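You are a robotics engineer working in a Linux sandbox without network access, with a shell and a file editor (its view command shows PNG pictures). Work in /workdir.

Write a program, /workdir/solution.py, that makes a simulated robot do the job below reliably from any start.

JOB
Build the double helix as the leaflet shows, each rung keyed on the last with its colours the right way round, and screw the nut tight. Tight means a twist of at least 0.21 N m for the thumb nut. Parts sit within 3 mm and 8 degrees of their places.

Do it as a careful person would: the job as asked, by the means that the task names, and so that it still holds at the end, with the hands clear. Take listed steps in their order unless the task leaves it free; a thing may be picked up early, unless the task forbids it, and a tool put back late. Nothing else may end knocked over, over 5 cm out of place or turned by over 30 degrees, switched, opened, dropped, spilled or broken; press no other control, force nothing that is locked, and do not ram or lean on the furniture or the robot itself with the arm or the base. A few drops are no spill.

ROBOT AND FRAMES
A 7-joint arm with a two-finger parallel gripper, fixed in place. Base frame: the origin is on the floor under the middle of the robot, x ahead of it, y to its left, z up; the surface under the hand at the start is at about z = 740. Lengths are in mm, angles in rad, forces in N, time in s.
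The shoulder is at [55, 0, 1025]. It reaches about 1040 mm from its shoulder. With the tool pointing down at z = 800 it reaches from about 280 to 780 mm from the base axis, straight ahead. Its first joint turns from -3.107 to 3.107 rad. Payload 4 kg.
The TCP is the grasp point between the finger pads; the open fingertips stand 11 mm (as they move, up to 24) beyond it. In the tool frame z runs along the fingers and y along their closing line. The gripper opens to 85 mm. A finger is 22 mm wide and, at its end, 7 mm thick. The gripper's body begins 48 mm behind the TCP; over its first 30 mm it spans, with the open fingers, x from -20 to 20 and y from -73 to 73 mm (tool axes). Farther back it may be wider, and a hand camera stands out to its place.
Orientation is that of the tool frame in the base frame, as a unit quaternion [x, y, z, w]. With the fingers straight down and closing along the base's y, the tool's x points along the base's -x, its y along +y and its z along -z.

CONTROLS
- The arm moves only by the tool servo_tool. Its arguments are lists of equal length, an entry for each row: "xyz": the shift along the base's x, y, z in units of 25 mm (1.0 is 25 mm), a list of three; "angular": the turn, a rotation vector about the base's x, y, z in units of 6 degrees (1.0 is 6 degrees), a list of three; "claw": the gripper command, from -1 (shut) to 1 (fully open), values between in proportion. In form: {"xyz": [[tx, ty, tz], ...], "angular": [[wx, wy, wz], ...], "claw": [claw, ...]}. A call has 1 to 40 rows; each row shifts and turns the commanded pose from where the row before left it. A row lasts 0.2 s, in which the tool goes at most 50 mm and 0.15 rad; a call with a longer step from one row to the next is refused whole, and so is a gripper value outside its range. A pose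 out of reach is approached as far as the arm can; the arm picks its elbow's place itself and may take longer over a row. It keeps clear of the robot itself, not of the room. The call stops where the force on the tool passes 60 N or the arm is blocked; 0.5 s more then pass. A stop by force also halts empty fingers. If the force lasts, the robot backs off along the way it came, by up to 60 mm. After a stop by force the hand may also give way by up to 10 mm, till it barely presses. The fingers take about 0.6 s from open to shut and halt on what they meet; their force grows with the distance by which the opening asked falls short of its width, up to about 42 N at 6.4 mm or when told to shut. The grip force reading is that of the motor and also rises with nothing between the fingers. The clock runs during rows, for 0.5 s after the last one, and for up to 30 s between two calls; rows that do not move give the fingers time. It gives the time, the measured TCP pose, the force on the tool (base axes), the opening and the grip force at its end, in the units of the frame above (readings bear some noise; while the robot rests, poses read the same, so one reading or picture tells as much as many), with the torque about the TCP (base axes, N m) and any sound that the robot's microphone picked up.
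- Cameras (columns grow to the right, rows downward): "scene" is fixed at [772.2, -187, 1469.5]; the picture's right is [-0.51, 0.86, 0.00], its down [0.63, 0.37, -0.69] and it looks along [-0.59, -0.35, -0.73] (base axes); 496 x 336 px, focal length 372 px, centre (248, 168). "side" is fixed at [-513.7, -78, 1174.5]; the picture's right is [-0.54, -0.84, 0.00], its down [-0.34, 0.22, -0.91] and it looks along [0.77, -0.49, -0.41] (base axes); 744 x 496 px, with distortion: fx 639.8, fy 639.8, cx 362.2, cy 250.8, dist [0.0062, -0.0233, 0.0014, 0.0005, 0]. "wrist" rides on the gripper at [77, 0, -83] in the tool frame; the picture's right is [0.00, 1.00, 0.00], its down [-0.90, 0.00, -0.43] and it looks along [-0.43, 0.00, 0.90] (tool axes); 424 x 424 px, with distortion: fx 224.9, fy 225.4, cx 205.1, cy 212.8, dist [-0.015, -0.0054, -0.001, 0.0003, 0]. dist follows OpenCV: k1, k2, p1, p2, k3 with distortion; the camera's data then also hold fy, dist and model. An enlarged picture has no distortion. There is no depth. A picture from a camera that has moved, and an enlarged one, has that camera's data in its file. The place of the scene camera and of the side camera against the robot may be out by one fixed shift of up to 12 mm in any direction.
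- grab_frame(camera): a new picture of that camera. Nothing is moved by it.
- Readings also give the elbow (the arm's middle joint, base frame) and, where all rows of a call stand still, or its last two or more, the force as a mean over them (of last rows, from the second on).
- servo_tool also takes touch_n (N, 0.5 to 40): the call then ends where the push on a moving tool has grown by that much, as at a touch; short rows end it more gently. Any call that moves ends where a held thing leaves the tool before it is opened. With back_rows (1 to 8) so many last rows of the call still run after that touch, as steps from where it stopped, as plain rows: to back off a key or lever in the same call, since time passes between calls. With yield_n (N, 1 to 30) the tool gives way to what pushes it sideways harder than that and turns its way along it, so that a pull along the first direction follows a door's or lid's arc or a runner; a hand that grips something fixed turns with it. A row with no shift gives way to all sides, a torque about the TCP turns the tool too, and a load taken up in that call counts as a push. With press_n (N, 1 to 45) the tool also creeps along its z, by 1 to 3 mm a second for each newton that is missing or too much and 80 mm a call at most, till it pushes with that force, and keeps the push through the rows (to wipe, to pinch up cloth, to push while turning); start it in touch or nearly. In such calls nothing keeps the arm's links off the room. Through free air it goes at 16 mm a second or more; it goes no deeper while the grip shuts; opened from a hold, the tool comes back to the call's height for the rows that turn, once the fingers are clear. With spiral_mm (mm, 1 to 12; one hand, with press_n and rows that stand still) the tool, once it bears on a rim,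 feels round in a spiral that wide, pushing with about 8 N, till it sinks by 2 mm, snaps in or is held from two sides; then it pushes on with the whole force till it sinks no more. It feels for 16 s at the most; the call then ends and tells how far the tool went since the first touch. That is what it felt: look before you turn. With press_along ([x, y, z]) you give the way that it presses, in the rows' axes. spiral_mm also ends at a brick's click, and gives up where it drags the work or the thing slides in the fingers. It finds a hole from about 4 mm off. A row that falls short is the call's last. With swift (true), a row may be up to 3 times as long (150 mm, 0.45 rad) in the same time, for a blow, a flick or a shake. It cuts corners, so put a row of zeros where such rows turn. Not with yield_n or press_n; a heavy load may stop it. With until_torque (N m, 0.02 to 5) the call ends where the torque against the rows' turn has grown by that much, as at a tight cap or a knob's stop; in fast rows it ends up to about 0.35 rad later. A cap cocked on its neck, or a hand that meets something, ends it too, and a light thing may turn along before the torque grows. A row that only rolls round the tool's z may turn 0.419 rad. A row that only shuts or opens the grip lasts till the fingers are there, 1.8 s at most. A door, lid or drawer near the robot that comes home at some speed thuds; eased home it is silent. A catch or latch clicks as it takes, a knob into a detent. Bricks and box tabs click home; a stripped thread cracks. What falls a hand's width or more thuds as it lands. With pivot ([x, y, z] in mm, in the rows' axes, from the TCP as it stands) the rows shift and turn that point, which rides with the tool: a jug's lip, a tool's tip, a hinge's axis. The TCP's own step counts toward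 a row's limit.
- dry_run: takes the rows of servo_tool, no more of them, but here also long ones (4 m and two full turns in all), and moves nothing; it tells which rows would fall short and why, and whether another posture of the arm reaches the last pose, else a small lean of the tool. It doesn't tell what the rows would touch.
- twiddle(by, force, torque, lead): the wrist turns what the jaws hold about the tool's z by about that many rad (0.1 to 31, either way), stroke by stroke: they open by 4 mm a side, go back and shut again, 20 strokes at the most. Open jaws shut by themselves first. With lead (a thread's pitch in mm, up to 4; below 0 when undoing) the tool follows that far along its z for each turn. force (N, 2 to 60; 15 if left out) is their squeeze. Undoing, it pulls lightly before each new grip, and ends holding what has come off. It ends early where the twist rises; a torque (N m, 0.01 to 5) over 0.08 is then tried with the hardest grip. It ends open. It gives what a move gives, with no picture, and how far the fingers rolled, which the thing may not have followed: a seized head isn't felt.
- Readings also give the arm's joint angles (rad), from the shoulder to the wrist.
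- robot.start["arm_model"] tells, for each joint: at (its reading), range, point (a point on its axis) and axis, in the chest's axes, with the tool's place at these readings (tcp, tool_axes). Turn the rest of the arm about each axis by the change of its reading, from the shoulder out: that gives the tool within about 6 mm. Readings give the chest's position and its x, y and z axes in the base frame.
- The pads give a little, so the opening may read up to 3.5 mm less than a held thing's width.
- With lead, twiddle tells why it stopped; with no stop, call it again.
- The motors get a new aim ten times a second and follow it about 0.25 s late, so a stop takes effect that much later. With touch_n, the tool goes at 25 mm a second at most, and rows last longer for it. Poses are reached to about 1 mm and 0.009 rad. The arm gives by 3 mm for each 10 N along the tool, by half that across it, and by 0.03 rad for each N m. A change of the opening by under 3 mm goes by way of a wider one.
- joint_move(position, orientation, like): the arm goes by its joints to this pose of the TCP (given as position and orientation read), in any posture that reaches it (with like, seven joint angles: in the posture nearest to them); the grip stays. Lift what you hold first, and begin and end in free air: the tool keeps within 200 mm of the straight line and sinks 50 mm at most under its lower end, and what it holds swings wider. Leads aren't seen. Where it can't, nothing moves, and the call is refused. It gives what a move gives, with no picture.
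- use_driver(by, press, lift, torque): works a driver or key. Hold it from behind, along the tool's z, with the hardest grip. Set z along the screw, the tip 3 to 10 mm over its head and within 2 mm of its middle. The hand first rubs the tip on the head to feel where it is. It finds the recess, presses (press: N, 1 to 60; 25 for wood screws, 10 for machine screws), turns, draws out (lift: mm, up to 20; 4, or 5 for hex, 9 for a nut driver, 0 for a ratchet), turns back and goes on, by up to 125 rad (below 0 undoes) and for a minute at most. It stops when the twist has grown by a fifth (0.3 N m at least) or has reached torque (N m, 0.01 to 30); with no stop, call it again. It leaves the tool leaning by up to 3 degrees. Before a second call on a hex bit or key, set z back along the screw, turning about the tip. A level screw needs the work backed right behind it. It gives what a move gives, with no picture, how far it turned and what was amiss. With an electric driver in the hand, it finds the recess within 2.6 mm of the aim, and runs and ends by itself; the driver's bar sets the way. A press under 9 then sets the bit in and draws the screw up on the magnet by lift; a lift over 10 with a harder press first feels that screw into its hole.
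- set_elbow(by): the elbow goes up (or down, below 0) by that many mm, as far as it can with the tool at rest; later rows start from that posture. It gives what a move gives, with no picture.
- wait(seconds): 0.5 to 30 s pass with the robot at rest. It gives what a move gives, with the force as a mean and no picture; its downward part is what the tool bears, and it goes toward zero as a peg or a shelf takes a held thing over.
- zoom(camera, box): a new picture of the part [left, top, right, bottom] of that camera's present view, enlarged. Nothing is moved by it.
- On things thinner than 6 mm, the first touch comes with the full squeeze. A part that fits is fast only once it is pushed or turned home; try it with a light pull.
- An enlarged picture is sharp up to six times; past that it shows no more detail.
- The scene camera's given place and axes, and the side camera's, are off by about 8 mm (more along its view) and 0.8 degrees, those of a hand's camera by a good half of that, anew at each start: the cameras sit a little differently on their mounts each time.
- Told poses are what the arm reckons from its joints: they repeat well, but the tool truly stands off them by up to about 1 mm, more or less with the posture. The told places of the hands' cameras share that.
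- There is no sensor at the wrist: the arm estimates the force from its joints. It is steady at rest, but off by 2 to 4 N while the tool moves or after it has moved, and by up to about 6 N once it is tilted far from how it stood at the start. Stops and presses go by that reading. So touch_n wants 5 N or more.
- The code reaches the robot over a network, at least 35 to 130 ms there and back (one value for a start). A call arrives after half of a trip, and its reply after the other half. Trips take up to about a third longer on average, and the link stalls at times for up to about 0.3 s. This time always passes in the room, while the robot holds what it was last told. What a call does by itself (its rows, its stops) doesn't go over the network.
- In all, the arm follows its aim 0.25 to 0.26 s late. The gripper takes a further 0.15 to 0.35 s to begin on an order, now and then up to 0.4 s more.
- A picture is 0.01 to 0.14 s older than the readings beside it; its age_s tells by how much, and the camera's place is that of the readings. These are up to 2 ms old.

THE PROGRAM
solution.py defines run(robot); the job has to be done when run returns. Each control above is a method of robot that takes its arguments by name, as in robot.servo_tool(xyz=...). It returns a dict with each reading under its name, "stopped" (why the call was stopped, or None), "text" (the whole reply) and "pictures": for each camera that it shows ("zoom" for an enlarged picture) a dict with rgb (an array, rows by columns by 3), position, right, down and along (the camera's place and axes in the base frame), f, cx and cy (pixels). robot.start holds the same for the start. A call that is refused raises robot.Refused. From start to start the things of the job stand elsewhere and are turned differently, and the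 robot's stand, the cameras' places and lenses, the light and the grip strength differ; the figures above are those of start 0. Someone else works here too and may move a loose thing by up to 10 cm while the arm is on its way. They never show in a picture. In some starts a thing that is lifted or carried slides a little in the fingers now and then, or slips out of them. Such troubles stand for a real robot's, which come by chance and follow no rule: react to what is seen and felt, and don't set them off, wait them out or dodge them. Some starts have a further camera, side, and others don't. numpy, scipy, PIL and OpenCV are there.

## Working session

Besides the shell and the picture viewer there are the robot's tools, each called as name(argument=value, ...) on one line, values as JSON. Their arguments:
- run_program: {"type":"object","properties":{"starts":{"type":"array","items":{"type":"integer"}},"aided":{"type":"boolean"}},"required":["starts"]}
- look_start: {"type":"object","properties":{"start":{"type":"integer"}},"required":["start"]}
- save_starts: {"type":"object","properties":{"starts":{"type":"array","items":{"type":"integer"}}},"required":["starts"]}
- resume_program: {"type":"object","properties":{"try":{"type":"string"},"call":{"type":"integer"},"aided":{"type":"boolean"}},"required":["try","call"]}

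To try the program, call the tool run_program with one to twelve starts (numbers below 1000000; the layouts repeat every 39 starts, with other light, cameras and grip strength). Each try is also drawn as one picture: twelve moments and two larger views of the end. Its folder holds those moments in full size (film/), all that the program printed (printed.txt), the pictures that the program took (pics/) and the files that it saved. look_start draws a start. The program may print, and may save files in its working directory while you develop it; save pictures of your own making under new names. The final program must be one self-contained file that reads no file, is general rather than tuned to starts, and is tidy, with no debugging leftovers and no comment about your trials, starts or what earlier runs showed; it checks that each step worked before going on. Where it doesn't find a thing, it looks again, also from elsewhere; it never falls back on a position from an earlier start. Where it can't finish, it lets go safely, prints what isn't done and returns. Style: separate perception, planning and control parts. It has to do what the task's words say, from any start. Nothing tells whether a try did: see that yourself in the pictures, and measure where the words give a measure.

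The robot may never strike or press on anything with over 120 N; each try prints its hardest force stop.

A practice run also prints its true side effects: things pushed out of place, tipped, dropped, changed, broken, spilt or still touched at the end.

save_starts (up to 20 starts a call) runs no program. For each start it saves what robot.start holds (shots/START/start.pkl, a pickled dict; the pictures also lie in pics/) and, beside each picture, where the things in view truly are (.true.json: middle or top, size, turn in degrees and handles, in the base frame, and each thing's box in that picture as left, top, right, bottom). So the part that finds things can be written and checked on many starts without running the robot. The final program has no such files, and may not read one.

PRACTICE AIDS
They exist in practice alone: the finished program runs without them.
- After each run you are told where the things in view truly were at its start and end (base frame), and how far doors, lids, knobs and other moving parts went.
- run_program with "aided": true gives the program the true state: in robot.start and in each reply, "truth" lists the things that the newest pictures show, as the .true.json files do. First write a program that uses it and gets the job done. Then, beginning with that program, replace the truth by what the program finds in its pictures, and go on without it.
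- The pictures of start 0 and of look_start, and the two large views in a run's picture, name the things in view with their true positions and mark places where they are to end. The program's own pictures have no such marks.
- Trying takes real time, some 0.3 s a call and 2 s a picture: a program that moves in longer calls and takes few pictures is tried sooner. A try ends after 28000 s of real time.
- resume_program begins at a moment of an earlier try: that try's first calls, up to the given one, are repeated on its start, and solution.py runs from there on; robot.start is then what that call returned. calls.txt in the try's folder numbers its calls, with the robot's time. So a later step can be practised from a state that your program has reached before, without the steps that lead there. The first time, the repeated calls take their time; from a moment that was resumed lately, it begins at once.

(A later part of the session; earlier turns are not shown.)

View /workdir/dev/scenes.png

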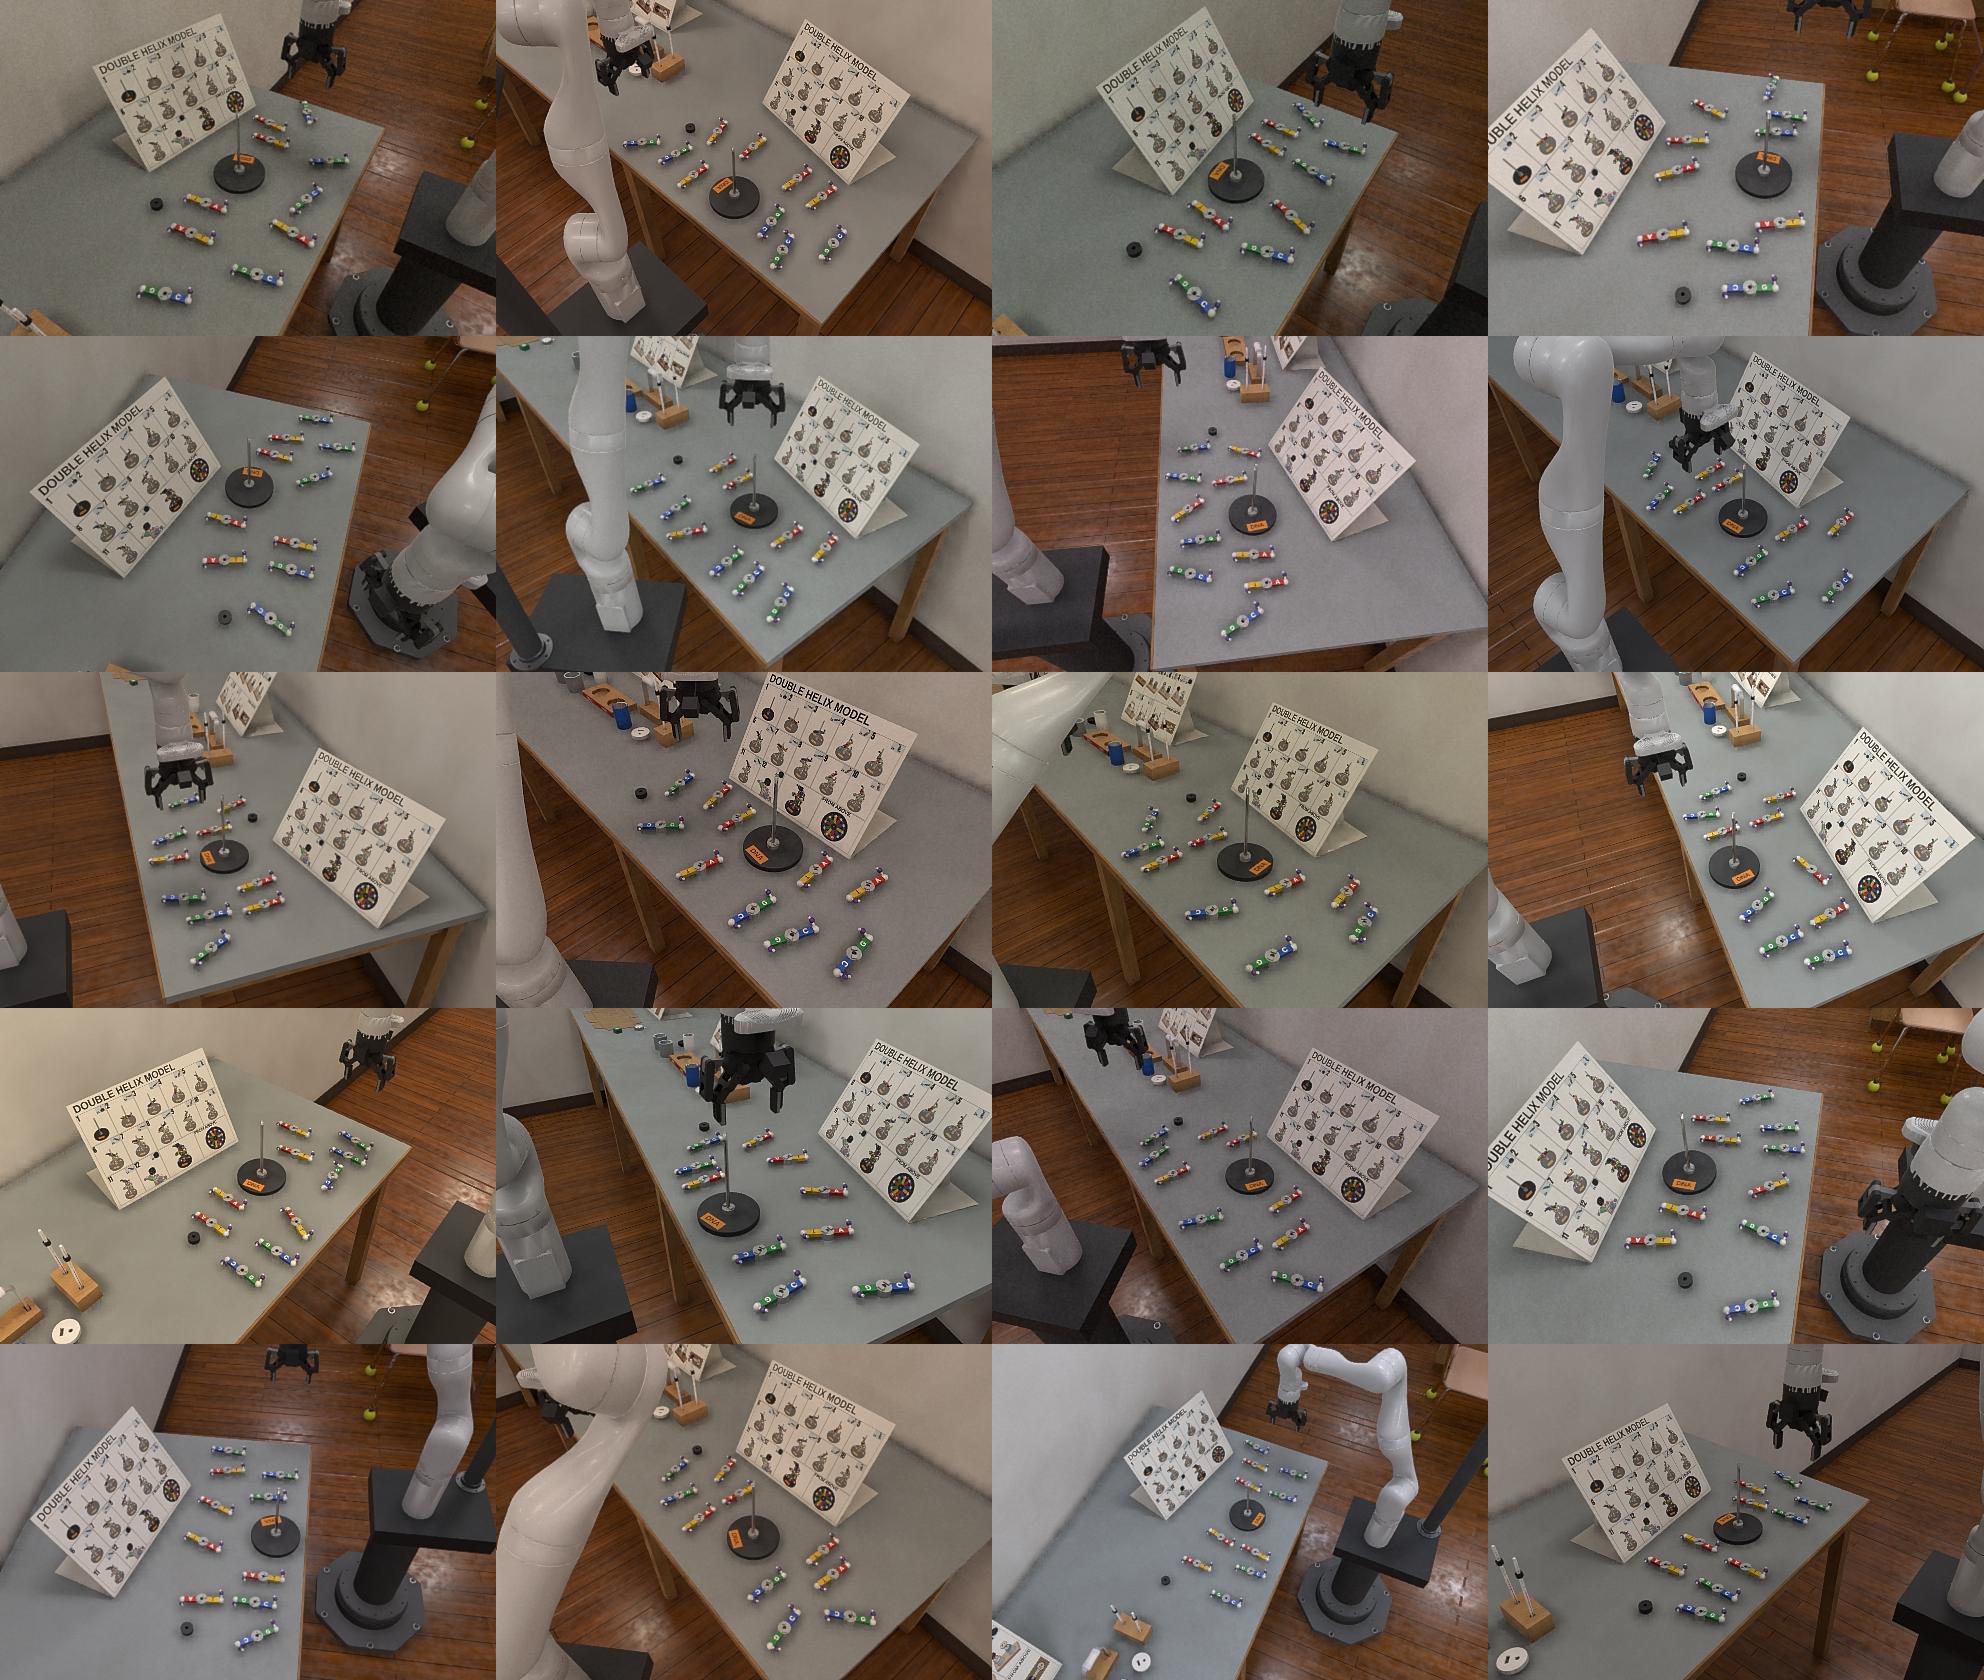

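View /workdir/dev/wrists.png

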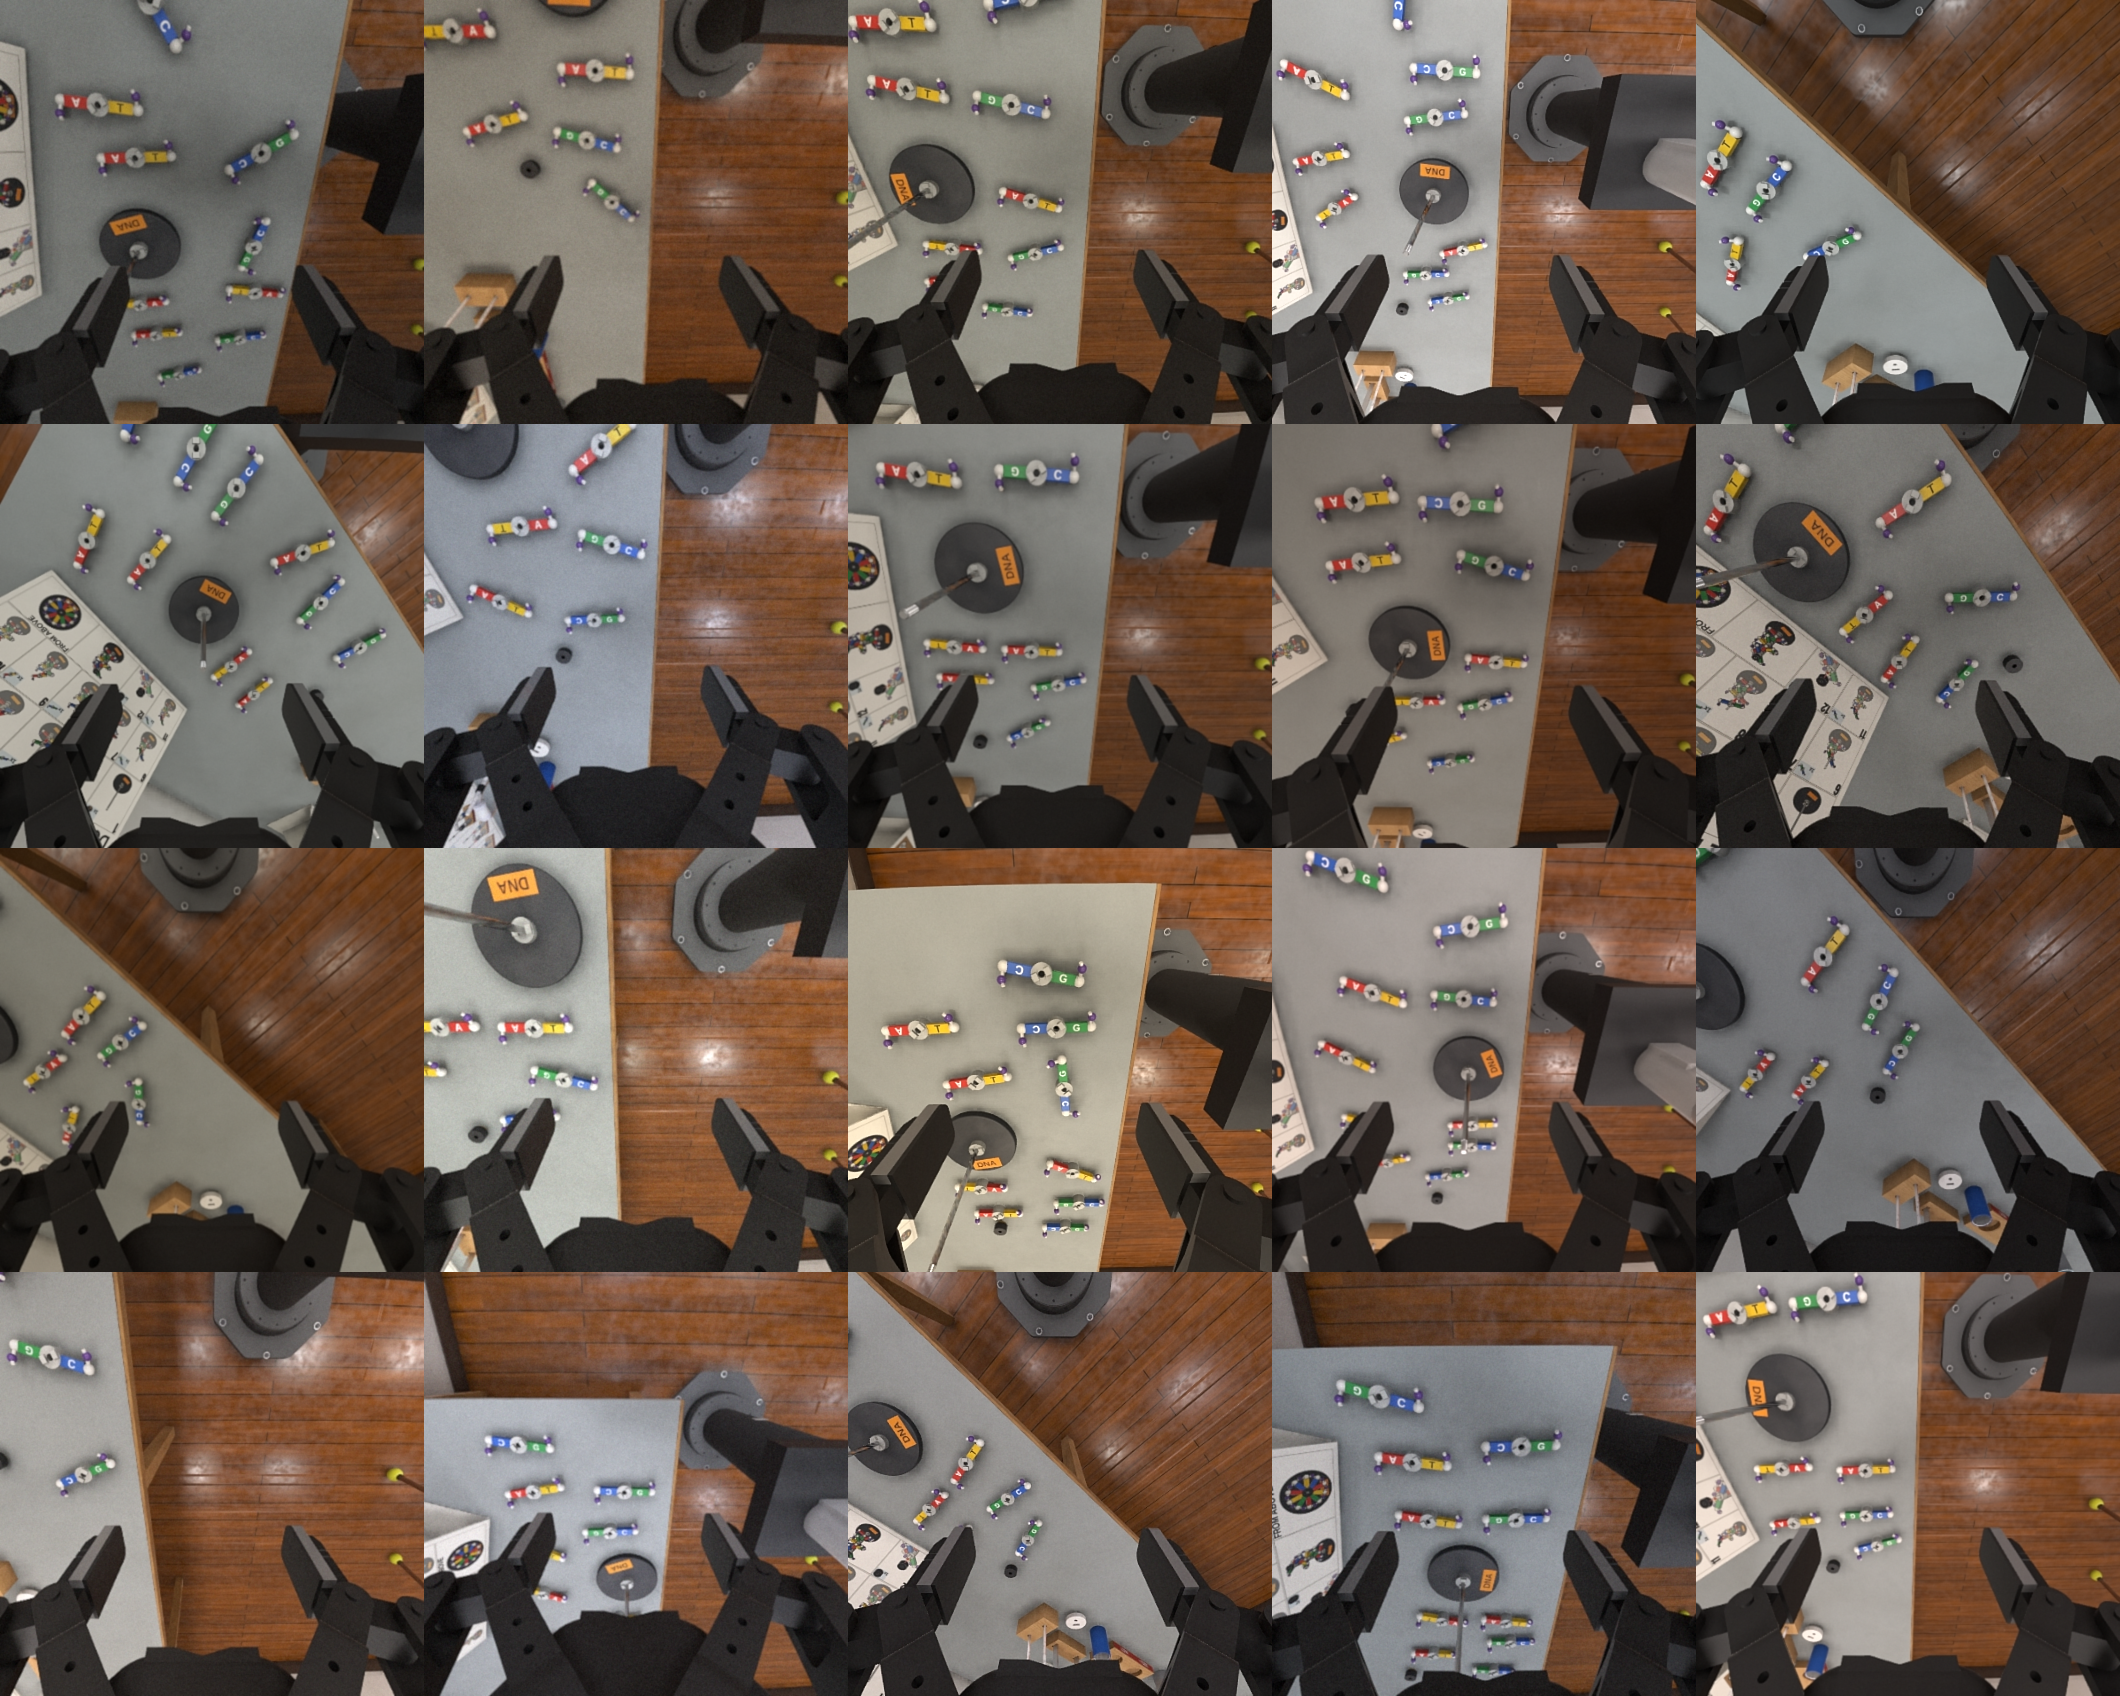

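```bash
cd /workdir; cat > dev/lib0.py <<'EOF'
import numpy as np, cv2, pickle
from scipy.spatial.transform import Rotation as Rot
class Arm:
    def __init__(s, robot):
        s.r=robot; s.last=robot.start
        s.p=np.array(robot.start['position'],float); s.R=Rot.from_quat(robot.start['orientation']); s.claw=1.0
    def go(s,p,R=None,claw=None,step=45,**kw):
        R=s.R if R is None else R
        if claw is not None: s.claw=claw
        d=np.array(p,float)-s.p; w=(R*s.R.inv()).as_rotvec()
        n=int(max(1,np.ceil(np.linalg.norm(d)/step),np.ceil(np.linalg.norm(w)/0.14)))
        out=s.r.servo_tool(xyz=[list(d/n/25)]*n,angular=[list(w/n/np.radians(6))]*n,claw=[s.claw]*n,**kw)
        s.last=out; s.p=np.array(out['position'],float); s.R=Rot.from_quat(out['orientation'])
        return out
def down(yaw):
    # tool x points along yaw
    c,s=np.cos(yaw),np.sin(yaw)
    return Rot.from_matrix(np.array([[c,s,0],[s,-c,0],[0,0,-1]]).T)
def save(name,pic):
    cv2.imwrite(name+'.png',pic['rgb'][:,:,::-1])
EOF
cat dev/lib0.py > solution.py; cat >> solution.py <<'EOF'
def run(robot):
    a=Arm(robot)
    print(robot.start.get('truth'))
    z=robot.zoom(camera='side',box=[450,80,744,370]); print({k:v for k,v in z.items() if k!='pictures'}); print({k:(v.shape if k=='rgb' else v) for k,v in z['pictures']['zoom'].items()})
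    robot.zoom(camera='side',box=[300,340,400,420])
    robot.zoom(camera='side',box=[350,240,440,320])
    robot.zoom(camera='side',box=[350,140,440,240])
    o=a.go([40,-500,1100]); print(o['text']); print(list(o), list(o.get('pictures',{})))
    # look at the leaflet
    yaw=np.radians(76)
    n=np.array([np.cos(yaw),np.sin(yaw),0])
    R=Rot.from_rotvec(np.cross([0,0,-1],-n)*np.radians(25))*down(yaw)
    o=a.go(np.array([68,-816,1010])+n*130,R); print(o['text'])
    robot.grab_frame(camera='wrist')
    for b in ([0,0,212,212],[212,0,424,212],[106,50,318,262]):
        robot.zoom(camera='wrist',box=b)
EOF
```

```text
(no output)
```

run_program(starts=[0], aided=true)

```text
start 0: the program ran to its end; ended at 6 s after 10 calls; force stops 0; side effects: none; picture: runs/002_start0/film.png
truly, at the start (base frame, mm): helix stand middle [178.0, -559.0, 847.0], turned -75.0 degrees; red and yellow rung middle [282.0, -351.0, 752.0], turned 82.0 degrees; green and blue rung middle [-152.0, -507.0, 752.0], turned -149.0 degrees; red and yellow rung middle [23.0, -546.0, 753.0], turned -89.0 degrees; green and blue rung middle [550.0, -512.0, 753.0], turned -75.0 degrees; green and blue rung middle [176.0, -363.0, 753.0], turned -20.0 degrees; red and yellow rung middle [311.0, -576.0, 753.0], turned 95.0 degrees; green and blue rung middle [18.0, -367.0, 753.0], turned 120.0 degrees; red and yellow rung middle [-46.0, -586.0, 753.0], turned -98.0 degrees; red and yellow rung middle [402.0, -553.0, 753.0], turned -86.0 degrees; green and blue rung middle [417.0, -370.0, 753.0], turned -81.0 degrees; thumb nut middle [375.0, -681.0, 749.0], turned 58.0 degrees; helix leaflet middle [68.0, -816.0, 873.0], turned 166.0 degrees
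truly, at the end (base frame, mm): helix stand middle [178.0, -559.0, 847.0], turned -75.0 degrees; red and yellow rung middle [282.0, -351.0, 752.0], turned 82.0 degrees; green and blue rung middle [-152.0, -507.0, 752.0], turned -149.0 degrees; red and yellow rung middle [23.0, -546.0, 753.0], turned -89.0 degrees; green and blue rung middle [550.0, -512.0, 753.0], turned -75.0 degrees; green and blue rung middle [176.0, -363.0, 753.0], turned -20.0 degrees; red and yellow rung middle [311.0, -576.0, 753.0], turned 95.0 degrees; green and blue rung middle [18.0, -367.0, 753.0], turned 120.0 degrees; red and yellow rung middle [-46.0, -586.0, 753.0], turned -98.0 degrees; red and yellow rung middle [402.0, -553.0, 753.0], turned -86.0 degrees; green and blue rung middle [417.0, -370.0, 753.0], turned -81.0 degrees; thumb nut middle [375.0, -681.0, 749.0], turned 58.0 degrees; helix leaflet middle [68.0, -816.0, 873.0], turned 166.0 degrees
entre': [176.0, -363.0, 753.0], 'size': [115.0, 44.0, 25.0], 'yaw': -20.0, 'tilt': 0, 'foot_top_z': [740.0, 765.0]}, {'name': 'red and yellow rung', 'centre': [311.0, -576.0, 753.0], 'size': [115.0, 44.0, 25.0], 'yaw': 95.0, 'tilt': 0, 'foot_top_z': [740.0, 765.0]}, {'name': 'green and blue rung', 'centre': [18.0, -367.0, 753.0], 'size': [115.0, 44.0, 25.0], 'yaw': 120.0, 'tilt': 0, 'foot_top_z': [740.0, 765.0]}, {'name': 'red and yellow rung', 'centre': [-46.0, -586.0, 753.0], 'size': [115.0, 44.0, 25.0], 'yaw': -98.0, 'tilt': 0, 'foot_top_z': [740.0, 765.0]}, {'name': 'red and yellow rung', 'centre': [402.0, -553.0, 753.0], 'size': [115.0, 44.0, 25.0], 'yaw': -86.0, 'tilt': 0, 'foot_top_z': [740.0, 765.0]}, {'name': 'green and blue rung', 'centre': [417.0, -370.0, 753.0], 'size': [115.0, 44.0, 25.0], 'yaw': -81.0, 'tilt': 0, 'foot_top_z':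 [740.0, 765.0]}, {'name': 'thumb nut', 'centre': [375.0, -681.0, 749.0], 'size': [32.0, 32.0, 19.0], 'yaw': 58.0, 'tilt': 0, 'foot_top_z': [740.0, 759.0]}, {'name': 'helix leaflet', 'centre': [68.0, -816.0, 873.0], 'size': [420.0, 193.0, 265.0], 'yaw': 166.0, 'tilt': 0, 'foot_top_z': [740.0, 1005.0]}]}
{'position': array([-513.7,  -78. , 1174.5]), 'right': array([-0.5366, -0.8439,  0.    ]), 'down': array([-0.3428,  0.2179, -0.9138]), 'along': array([ 0.7711, -0.4903, -0.4062]), 'f': 1101.6, 'cx': 83.0, 'cy': 295.2, 'age_s': 0.05, 'rgb': (500, 744, 3)}
time: 1.7
position: [40.1, -499.7, 1099.1]
orientation: [0.0, 1.0, 0.0, 0.0]
force: [-0.3, 0.4, 0.6]
ft_torque: [-0.19, -0.04, 0.12]
opening: 85.2
gripper_force: 0.1
joint angles: [-1.59, 0.457, 0.042, 1.094, -0.017, 1.592, -1.515]
elbow: [51.0, -186.2, 1401.9]
joints allow a turn about the tool's z of: [1.745, -5.236]
chest position: [-0.0, 0.1, 1024.9]
chest axes: [[1.0, 0.0, 0.0], [0.0, 1.0, 0.0], [0.0, 0.0, 1.0]]
['stopped', 'text', 'time', 'position', 'orientation', 'force', 'ft_torque', 'opening', 'gripper_force', 'joint angles', 'elbow', "joints allow a turn about the tool's z of", 'chest position', 'chest axes', 'truth', 'pictures'] []
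time: 5.4
position: [99.0, -690.7, 1010.0]
orientation: [0.769, 0.601, -0.172, 0.133]
force: [0.5, 0.3, -1.2]
ft_torque: [-0.17, 0.07, 0.15]
opening: 85.2
gripper_force: 0.1
joint angles: [-0.984, 0.819, 1.045, 1.138, -0.719, 1.089, -3.056]
elbow: [225.1, -264.1, 1308.1]
joints allow a turn about the tool's z of: [0.0, -6.283]
chest position: [-0.0, 0.1, 1024.9]
chest axes: [[1.0, 0.0001, 0.0], [-0.0001, 1.0, 0.0], [0.0, 0.0, 1.0]]
```

```bash
cd /workdir; ls -R runs/002_start0 | head -50; cat runs/002_start0/calls.txt; head -c 600 runs/002_start0/printed.txt; grep -o "{'stopped.*" runs/002_start0/printed.txt | head -c 1500
```

```text
runs/002_start0:
calls.txt
film
film.png
pics
printed.txt
solution.py

runs/002_start0/film:
00_0s.png
01_0s.png
02_0s.png
03_5s.png
04_5s.png
05_5s.png
06_5s.png
07_5s.png
08_5s.png
09_6s.png
10_6s.png
11_6s.png

runs/002_start0/pics:
000_scene.json
000_scene.png
000_side.json
000_side.png
000_wrist.json
000_wrist.png
001_zoom.json
001_zoom.png
002_zoom.json
002_zoom.png
003_zoom.json
003_zoom.png
004_zoom.json
004_zoom.png
008_wrist.json
008_wrist.png
009_zoom.json
009_zoom.png
010_zoom.json
010_zoom.png
011_zoom.json
011_zoom.png
1 0.1 s zoom
2 0.2 s zoom
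3 0.3 s zoom
4 0.4 s zoom
5 1.7 s servo_tool
6 5.4 s servo_tool
7 5.5 s grab_frame
8 5.6 s zoom
9 5.7 s zoom
10 5.8 s zoom
[{'name': 'helix stand', 'centre': [178.0, -559.0, 847.0], 'size': [140.0, 140.0, 214.0], 'yaw': -75.0, 'tilt': 0, 'foot_top_z': [740.0, 954.0]}, {'name': 'red and yellow rung', 'centre': [282.0, -351.0, 752.0], 'size': [115.0, 44.0, 25.0], 'yaw': 82.0, 'tilt': 0, 'foot_top_z': [740.0, 765.0]}, {'name': 'green and blue rung', 'centre': [-152.0, -507.0, 752.0], 'size': [115.0, 44.0, 25.0], 'yaw': -149.0, 'tilt': 0, 'foot_top_z': [740.0, 765.0]}, {'name': 'red and yellow rung', 'centre': [23.0, -546.0, 753.0], 'size': [115.0, 44.0, 25.0], 'yaw': -89.0, 'tilt': 0, 'foot_top_z': [740.0, 765.0]}, {{'stopped': None, 'text': '1.72 times; it has an f, cx and cy of its own', '1.72 times; it has an f, cx and cy of its own': '', 'truth': [{'name': 'helix stand', 'centre': [178.0, -559.0, 847.0], 'size': [140.0, 140.0, 214.0], 'yaw': -75.0, 'tilt': 0, 'foot_top_z': [740.0, 954.0]}, {'name': 'red and yellow rung', 'centre': [282.0, -351.0, 752.0], 'size': [115.0, 44.0, 25.0], 'yaw': 82.0, 'tilt': 0, 'foot_top_z': [740.0, 765.0]}, {'name': 'green and blue rung', 'centre': [-152.0, -507.0, 752.0], 'size': [115.0, 44.0, 25.0], 'yaw': -149.0, 'tilt': 0, 'foot_top_z': [740.0, 765.0]}, {'name': 'red and yellow rung', 'centre': [23.0, -546.0, 753.0], 'size': [115.0, 44.0, 25.0], 'yaw': -89.0, 'tilt': 0, 'foot_top_z': [740.0, 765.0]}, {'name': 'green and blue rung', 'centre': [550.0, -512.0, 753.0], 'size': [115.0, 44.0, 25.0], 'yaw': -75.0, 'tilt': 0, 'foot_top_z': [740.0, 765.0]}, {'name': 'green and blue rung', 'centre': [176.0, -363.0, 753.0], 'size': [115.0, 44.0, 25.0], 'yaw': -20.0, 'tilt': 0, 'foot_top_z': [740.0, 765.0]}, {'name': 'red and yellow rung', 'centre':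 [311.0, -576.0, 753.0], 'size': [115.0, 44.0, 25.0], 'yaw': 95.0, 'tilt': 0, 'foot_top_z': [740.0, 765.0]}, {'name': 'green and blue rung', 'centre': [18.0, -367.0, 753.0], 'size': [115.0, 44.0, 25.0], 'yaw': 120.0, 'tilt': 0, 'foot_top_z': [740.0, 765.0]}, {'name': 'red and yellow rung', 'centre': [-46.0, -586.0, 753.0], 'size': [115.0, 44.0, 25.0], 'yaw': -98.0, 'tilt': 0, 'foot_top_z': [740.0, 765.0]}, {'name': 'r
```

View /workdir/runs/002_start0/pics/001_zoom.png

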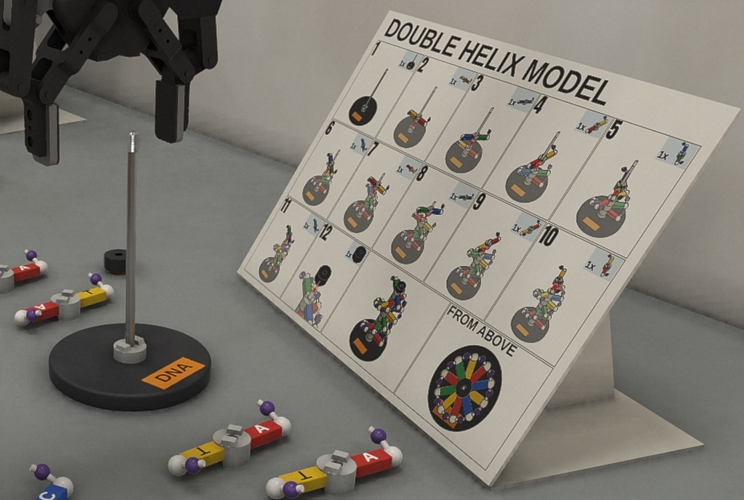

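View /workdir/runs/002_start0/pics/002_zoom.png

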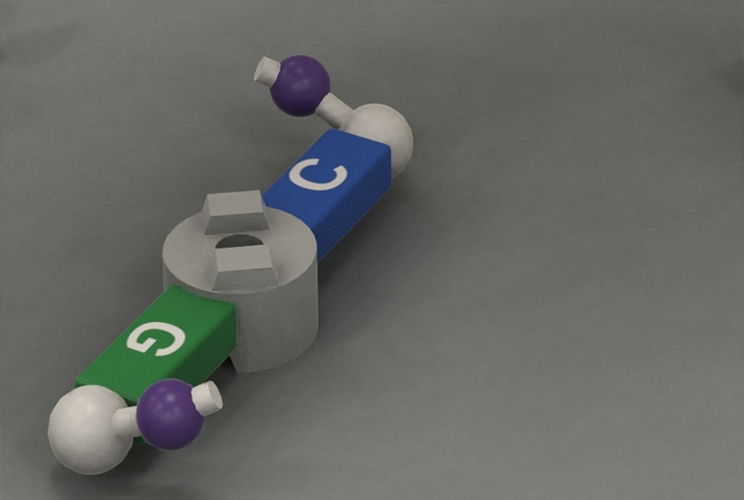

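View /workdir/runs/002_start0/pics/003_zoom.png

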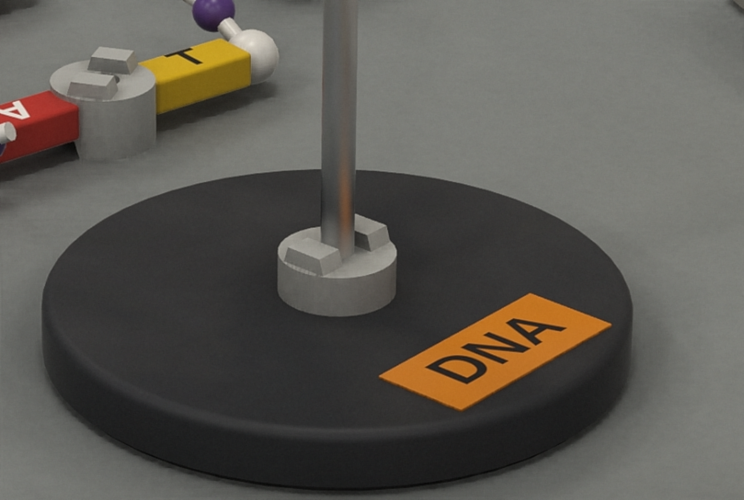

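View /workdir/runs/002_start0/pics/008_wrist.png

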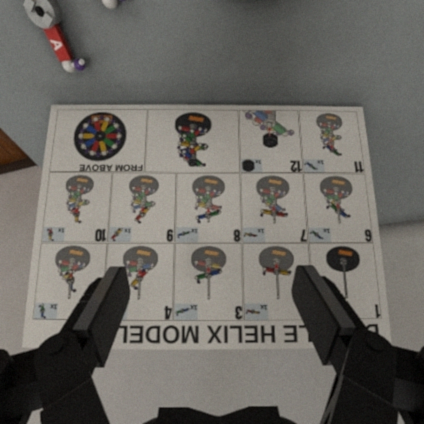

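View /workdir/runs/002_start0/film.png

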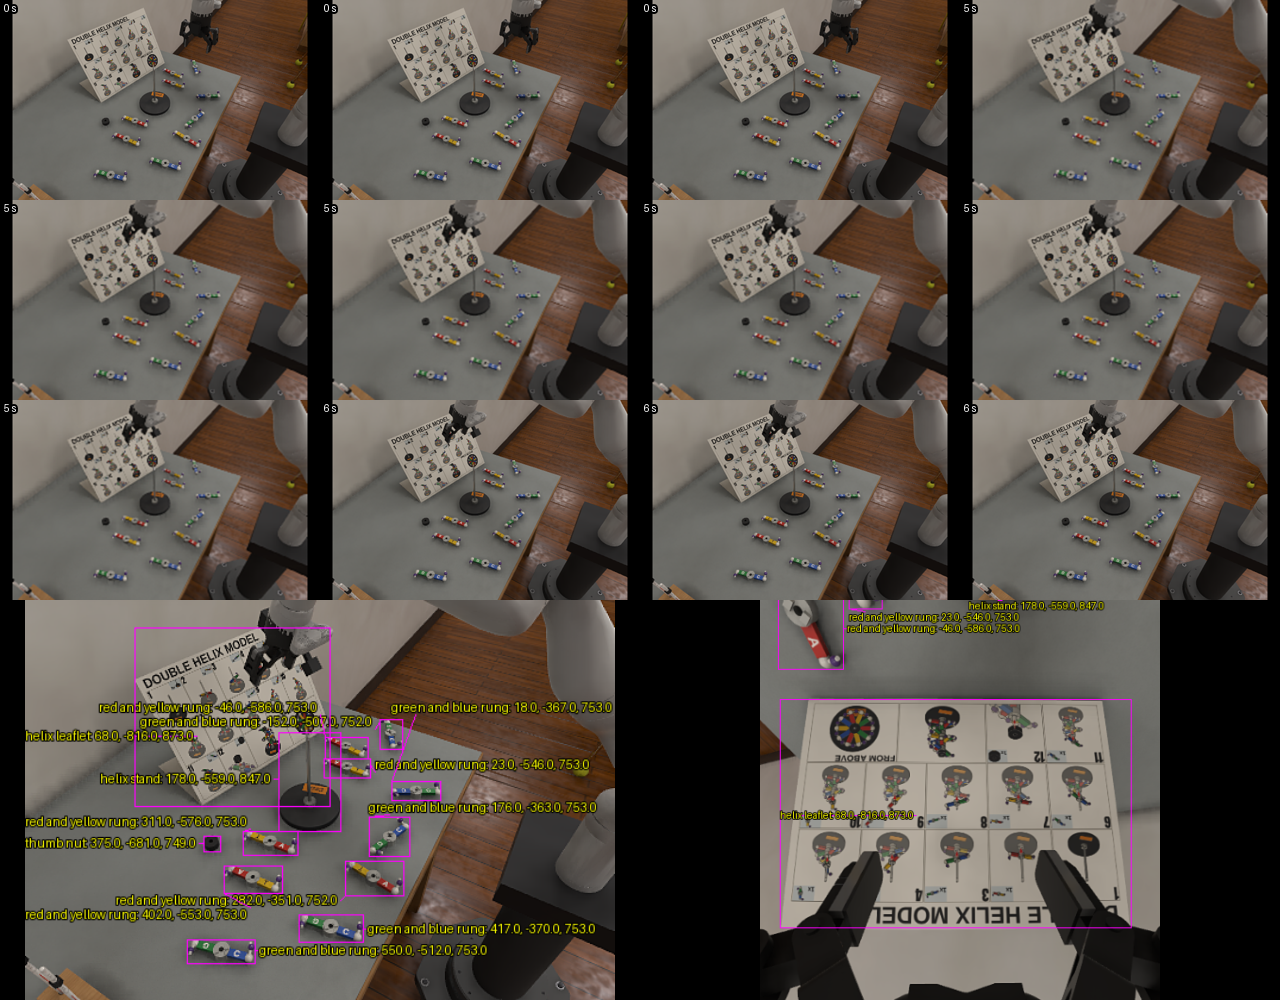

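```bash
cd /workdir; cat dev/lib0.py > solution.py; cat >> solution.py <<'EOF'
def proj(pic,P):
    d=np.array(P)-pic['position']; z=d@pic['along']
    return np.array([pic['cx']+pic['f']*(d@pic['right'])/z, pic['cy']+pic['f']*(d@pic['down'])/z])
def run(robot):
    a=Arm(robot)
    o=a.go([40,-500,1100])
    yaw=np.radians(76)
    n=np.array([np.cos(yaw),np.sin(yaw),0])
    R=Rot.from_rotvec(np.cross([0,0,-1],-n)*np.radians(38))*down(yaw)
    o=a.go(np.array([68,-816,1015])+n*100,R); print(o['text'])
    robot.grab_frame(camera='wrist')
    R=Rot.from_rotvec(np.cross([0,0,-1],-n)*np.radians(70))*down(yaw)
    o=a.go(np.array([68,-816,1000])+n*100,R); print(o['text'])
    robot.grab_frame(camera='wrist')
EOF
cat > dev/sheet.py <<'EOF'
import sys
from PIL import Image
out=sys.argv[1]; cols=int(sys.argv[2]); w=int(sys.argv[3]); fs=sys.argv[4:]
ims=[Image.open(f).convert('RGB') for f in fs]
ims=[i.resize((w,int(i.height*w/i.width)),Image.LANCZOS) for i in ims]
h=max(i.height for i in ims)
W=Image.new('RGB',(w*cols,h*((len(ims)+cols-1)//cols)))
for k,i in enumerate(ims): W.paste(i,((k%cols)*w,(k//cols)*h))
W.save(out)
EOF
cat dev/lib0.py > solution.py; cat >> solution.py <<'EOF'
def run(robot):
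    a=Arm(robot)
    o=a.go([40,-500,1100])
    yaw=np.radians(76)
    n=np.array([np.cos(yaw),np.sin(yaw),0])
    R=Rot.from_rotvec(np.cross([0,0,-1],-n)*np.radians(25))*down(yaw)
    o=a.go(np.array([68,-816,1010])+n*130,R); print(o['text'])
    robot.grab_frame(camera='wrist')
    for x in (100,192,270,330):
        robot.zoom(camera='wrist',box=[x-38,102,x+38,178])
    for x in (335,272,208,143,78):
        robot.zoom(camera='wrist',box=[x-38,170,x+38,246])
    o=a.go(np.array([68,-816,1080])+n*80,R); print(o['text'])
    robot.grab_frame(camera='wrist')
    for x in (330,270,208,143,85):
        robot.zoom(camera='wrist',box=[x-38,180,x+38,256])
EOF
```

```text
(no output)
```

run_program(starts=[0], aided=true)

```text
start 0: the program ran to its end; ended at 9 s after 19 calls; force stops 0; side effects: none; picture: runs/003_start0/film.png
truly, at the start (base frame, mm): helix stand middle [178.0, -559.0, 847.0], turned -75.0 degrees; red and yellow rung middle [282.0, -351.0, 752.0], turned 82.0 degrees; green and blue rung middle [-152.0, -507.0, 752.0], turned -149.0 degrees; red and yellow rung middle [23.0, -546.0, 753.0], turned -89.0 degrees; green and blue rung middle [550.0, -512.0, 753.0], turned -75.0 degrees; green and blue rung middle [176.0, -363.0, 753.0], turned -20.0 degrees; red and yellow rung middle [311.0, -576.0, 753.0], turned 95.0 degrees; green and blue rung middle [18.0, -367.0, 753.0], turned 120.0 degrees; red and yellow rung middle [-46.0, -586.0, 753.0], turned -98.0 degrees; red and yellow rung middle [402.0, -553.0, 753.0], turned -86.0 degrees; green and blue rung middle [417.0, -370.0, 753.0], turned -81.0 degrees; thumb nut middle [375.0, -681.0, 749.0], turned 58.0 degrees; helix leaflet middle [68.0, -816.0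, 873.0], turned 166.0 degrees
truly, at the end (base frame, mm): helix stand middle [178.0, -559.0, 847.0], turned -75.0 degrees; red and yellow rung middle [282.0, -351.0, 752.0], turned 82.0 degrees; green and blue rung middle [-152.0, -507.0, 752.0], turned -149.0 degrees; red and yellow rung middle [23.0, -546.0, 753.0], turned -89.0 degrees; green and blue rung middle [550.0, -512.0, 753.0], turned -75.0 degrees; green and blue rung middle [176.0, -363.0, 753.0], turned -20.0 degrees; red and yellow rung middle [311.0, -576.0, 753.0], turned 95.0 degrees; green and blue rung middle [18.0, -367.0, 753.0], turned 120.0 degrees; red and yellow rung middle [-46.0, -586.0, 753.0], turned -98.0 degrees; red and yellow rung middle [402.0, -553.0, 753.0], turned -86.0 degrees; green and blue rung middle [417.0, -370.0, 753.0], turned -81.0 degrees; thumb nut middle [375.0, -681.0, 749.0], turned 58.0 degrees; helix leaflet middle [68.0, -816.0, 873.0], turned 166.0 degrees
time: 4.8
position: [98.4, -690.6, 1010.2]
orientation: [0.771, 0.599, -0.172, 0.133]
force: [0.7, 0.4, -0.4]
ft_torque: [-0.15, 0.02, 0.11]
opening: 85.2
gripper_force: 0.1
joint angles: [-0.984, 0.817, 1.044, 1.138, -0.714, 1.087, -3.065]
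elbow: [225.1, -263.1, 1309.1]
joints allow a turn about the tool's z of: [0.0, -6.283]
chest position: [-0.0, 0.1, 1024.9]
chest axes: [[1.0, 0.0, 0.0], [0.0, 1.0, 0.0], [0.0, 0.0, 1.0]]
time: 8.6
position: [89.8, -737.4, 1078.8]
orientation: [0.765, 0.607, -0.17, 0.133]
force: [-0.1, -0.1, -1.0]
ft_torque: [-0.13, -0.14, 0.14]
opening: 85.2
gripper_force: 0.0
joint angles: [-1.143, 1.131, 1.929, 0.667, -1.592, 1.696, -3.058]
elbow: [206.0, -355.0, 1198.0]
joints allow a turn about the tool's z of: [0.0, -6.109]
chest position: [-0.0, 0.1, 1024.9]
chest axes: [[1.0, 0.0, 0.0], [0.0, 1.0, 0.0], [0.0, 0.0, 1.0]]
```

```bash
cd /workdir; ls runs/003_start0/pics/*.png; python3 - <<'EOF'
from PIL import Image
import glob
fs=sorted(glob.glob('runs/003_start0/pics/*zoom.png'))
ims=[Image.open(f).rotate(180) for f in fs]
print(ims[0].size)
order=ims[9:14]+ims[4:9]+ims[3::-1][:4]
W=Image.new('RGB',(424*5,424*3))
for k,i in enumerate(order): W.paste(i,((k%5)*424,(k//5)*424))
W.save('dev/leaf0.png')
EOF
```

```text
runs/003_start0/pics/000_scene.png
runs/003_start0/pics/000_side.png
runs/003_start0/pics/000_wrist.png
runs/003_start0/pics/003_wrist.png
runs/003_start0/pics/004_zoom.png
runs/003_start0/pics/005_zoom.png
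runs/003_start0/pics/007_zoom.png
runs/003_start0/pics/008_zoom.png
runs/003_start0/pics/009_zoom.png
runs/003_start0/pics/010_zoom.png
runs/003_start0/pics/011_zoom.png
runs/003_start0/pics/012_zoom.png
runs/003_start0/pics/013_zoom.png
runs/003_start0/pics/015_wrist.png
runs/003_start0/pics/016_zoom.png
runs/003_start0/pics/017_zoom.png
runs/003_start0/pics/018_zoom.png
runs/003_start0/pics/019_zoom.png
runs/003_start0/pics/020_zoom.png
(424, 424)
```

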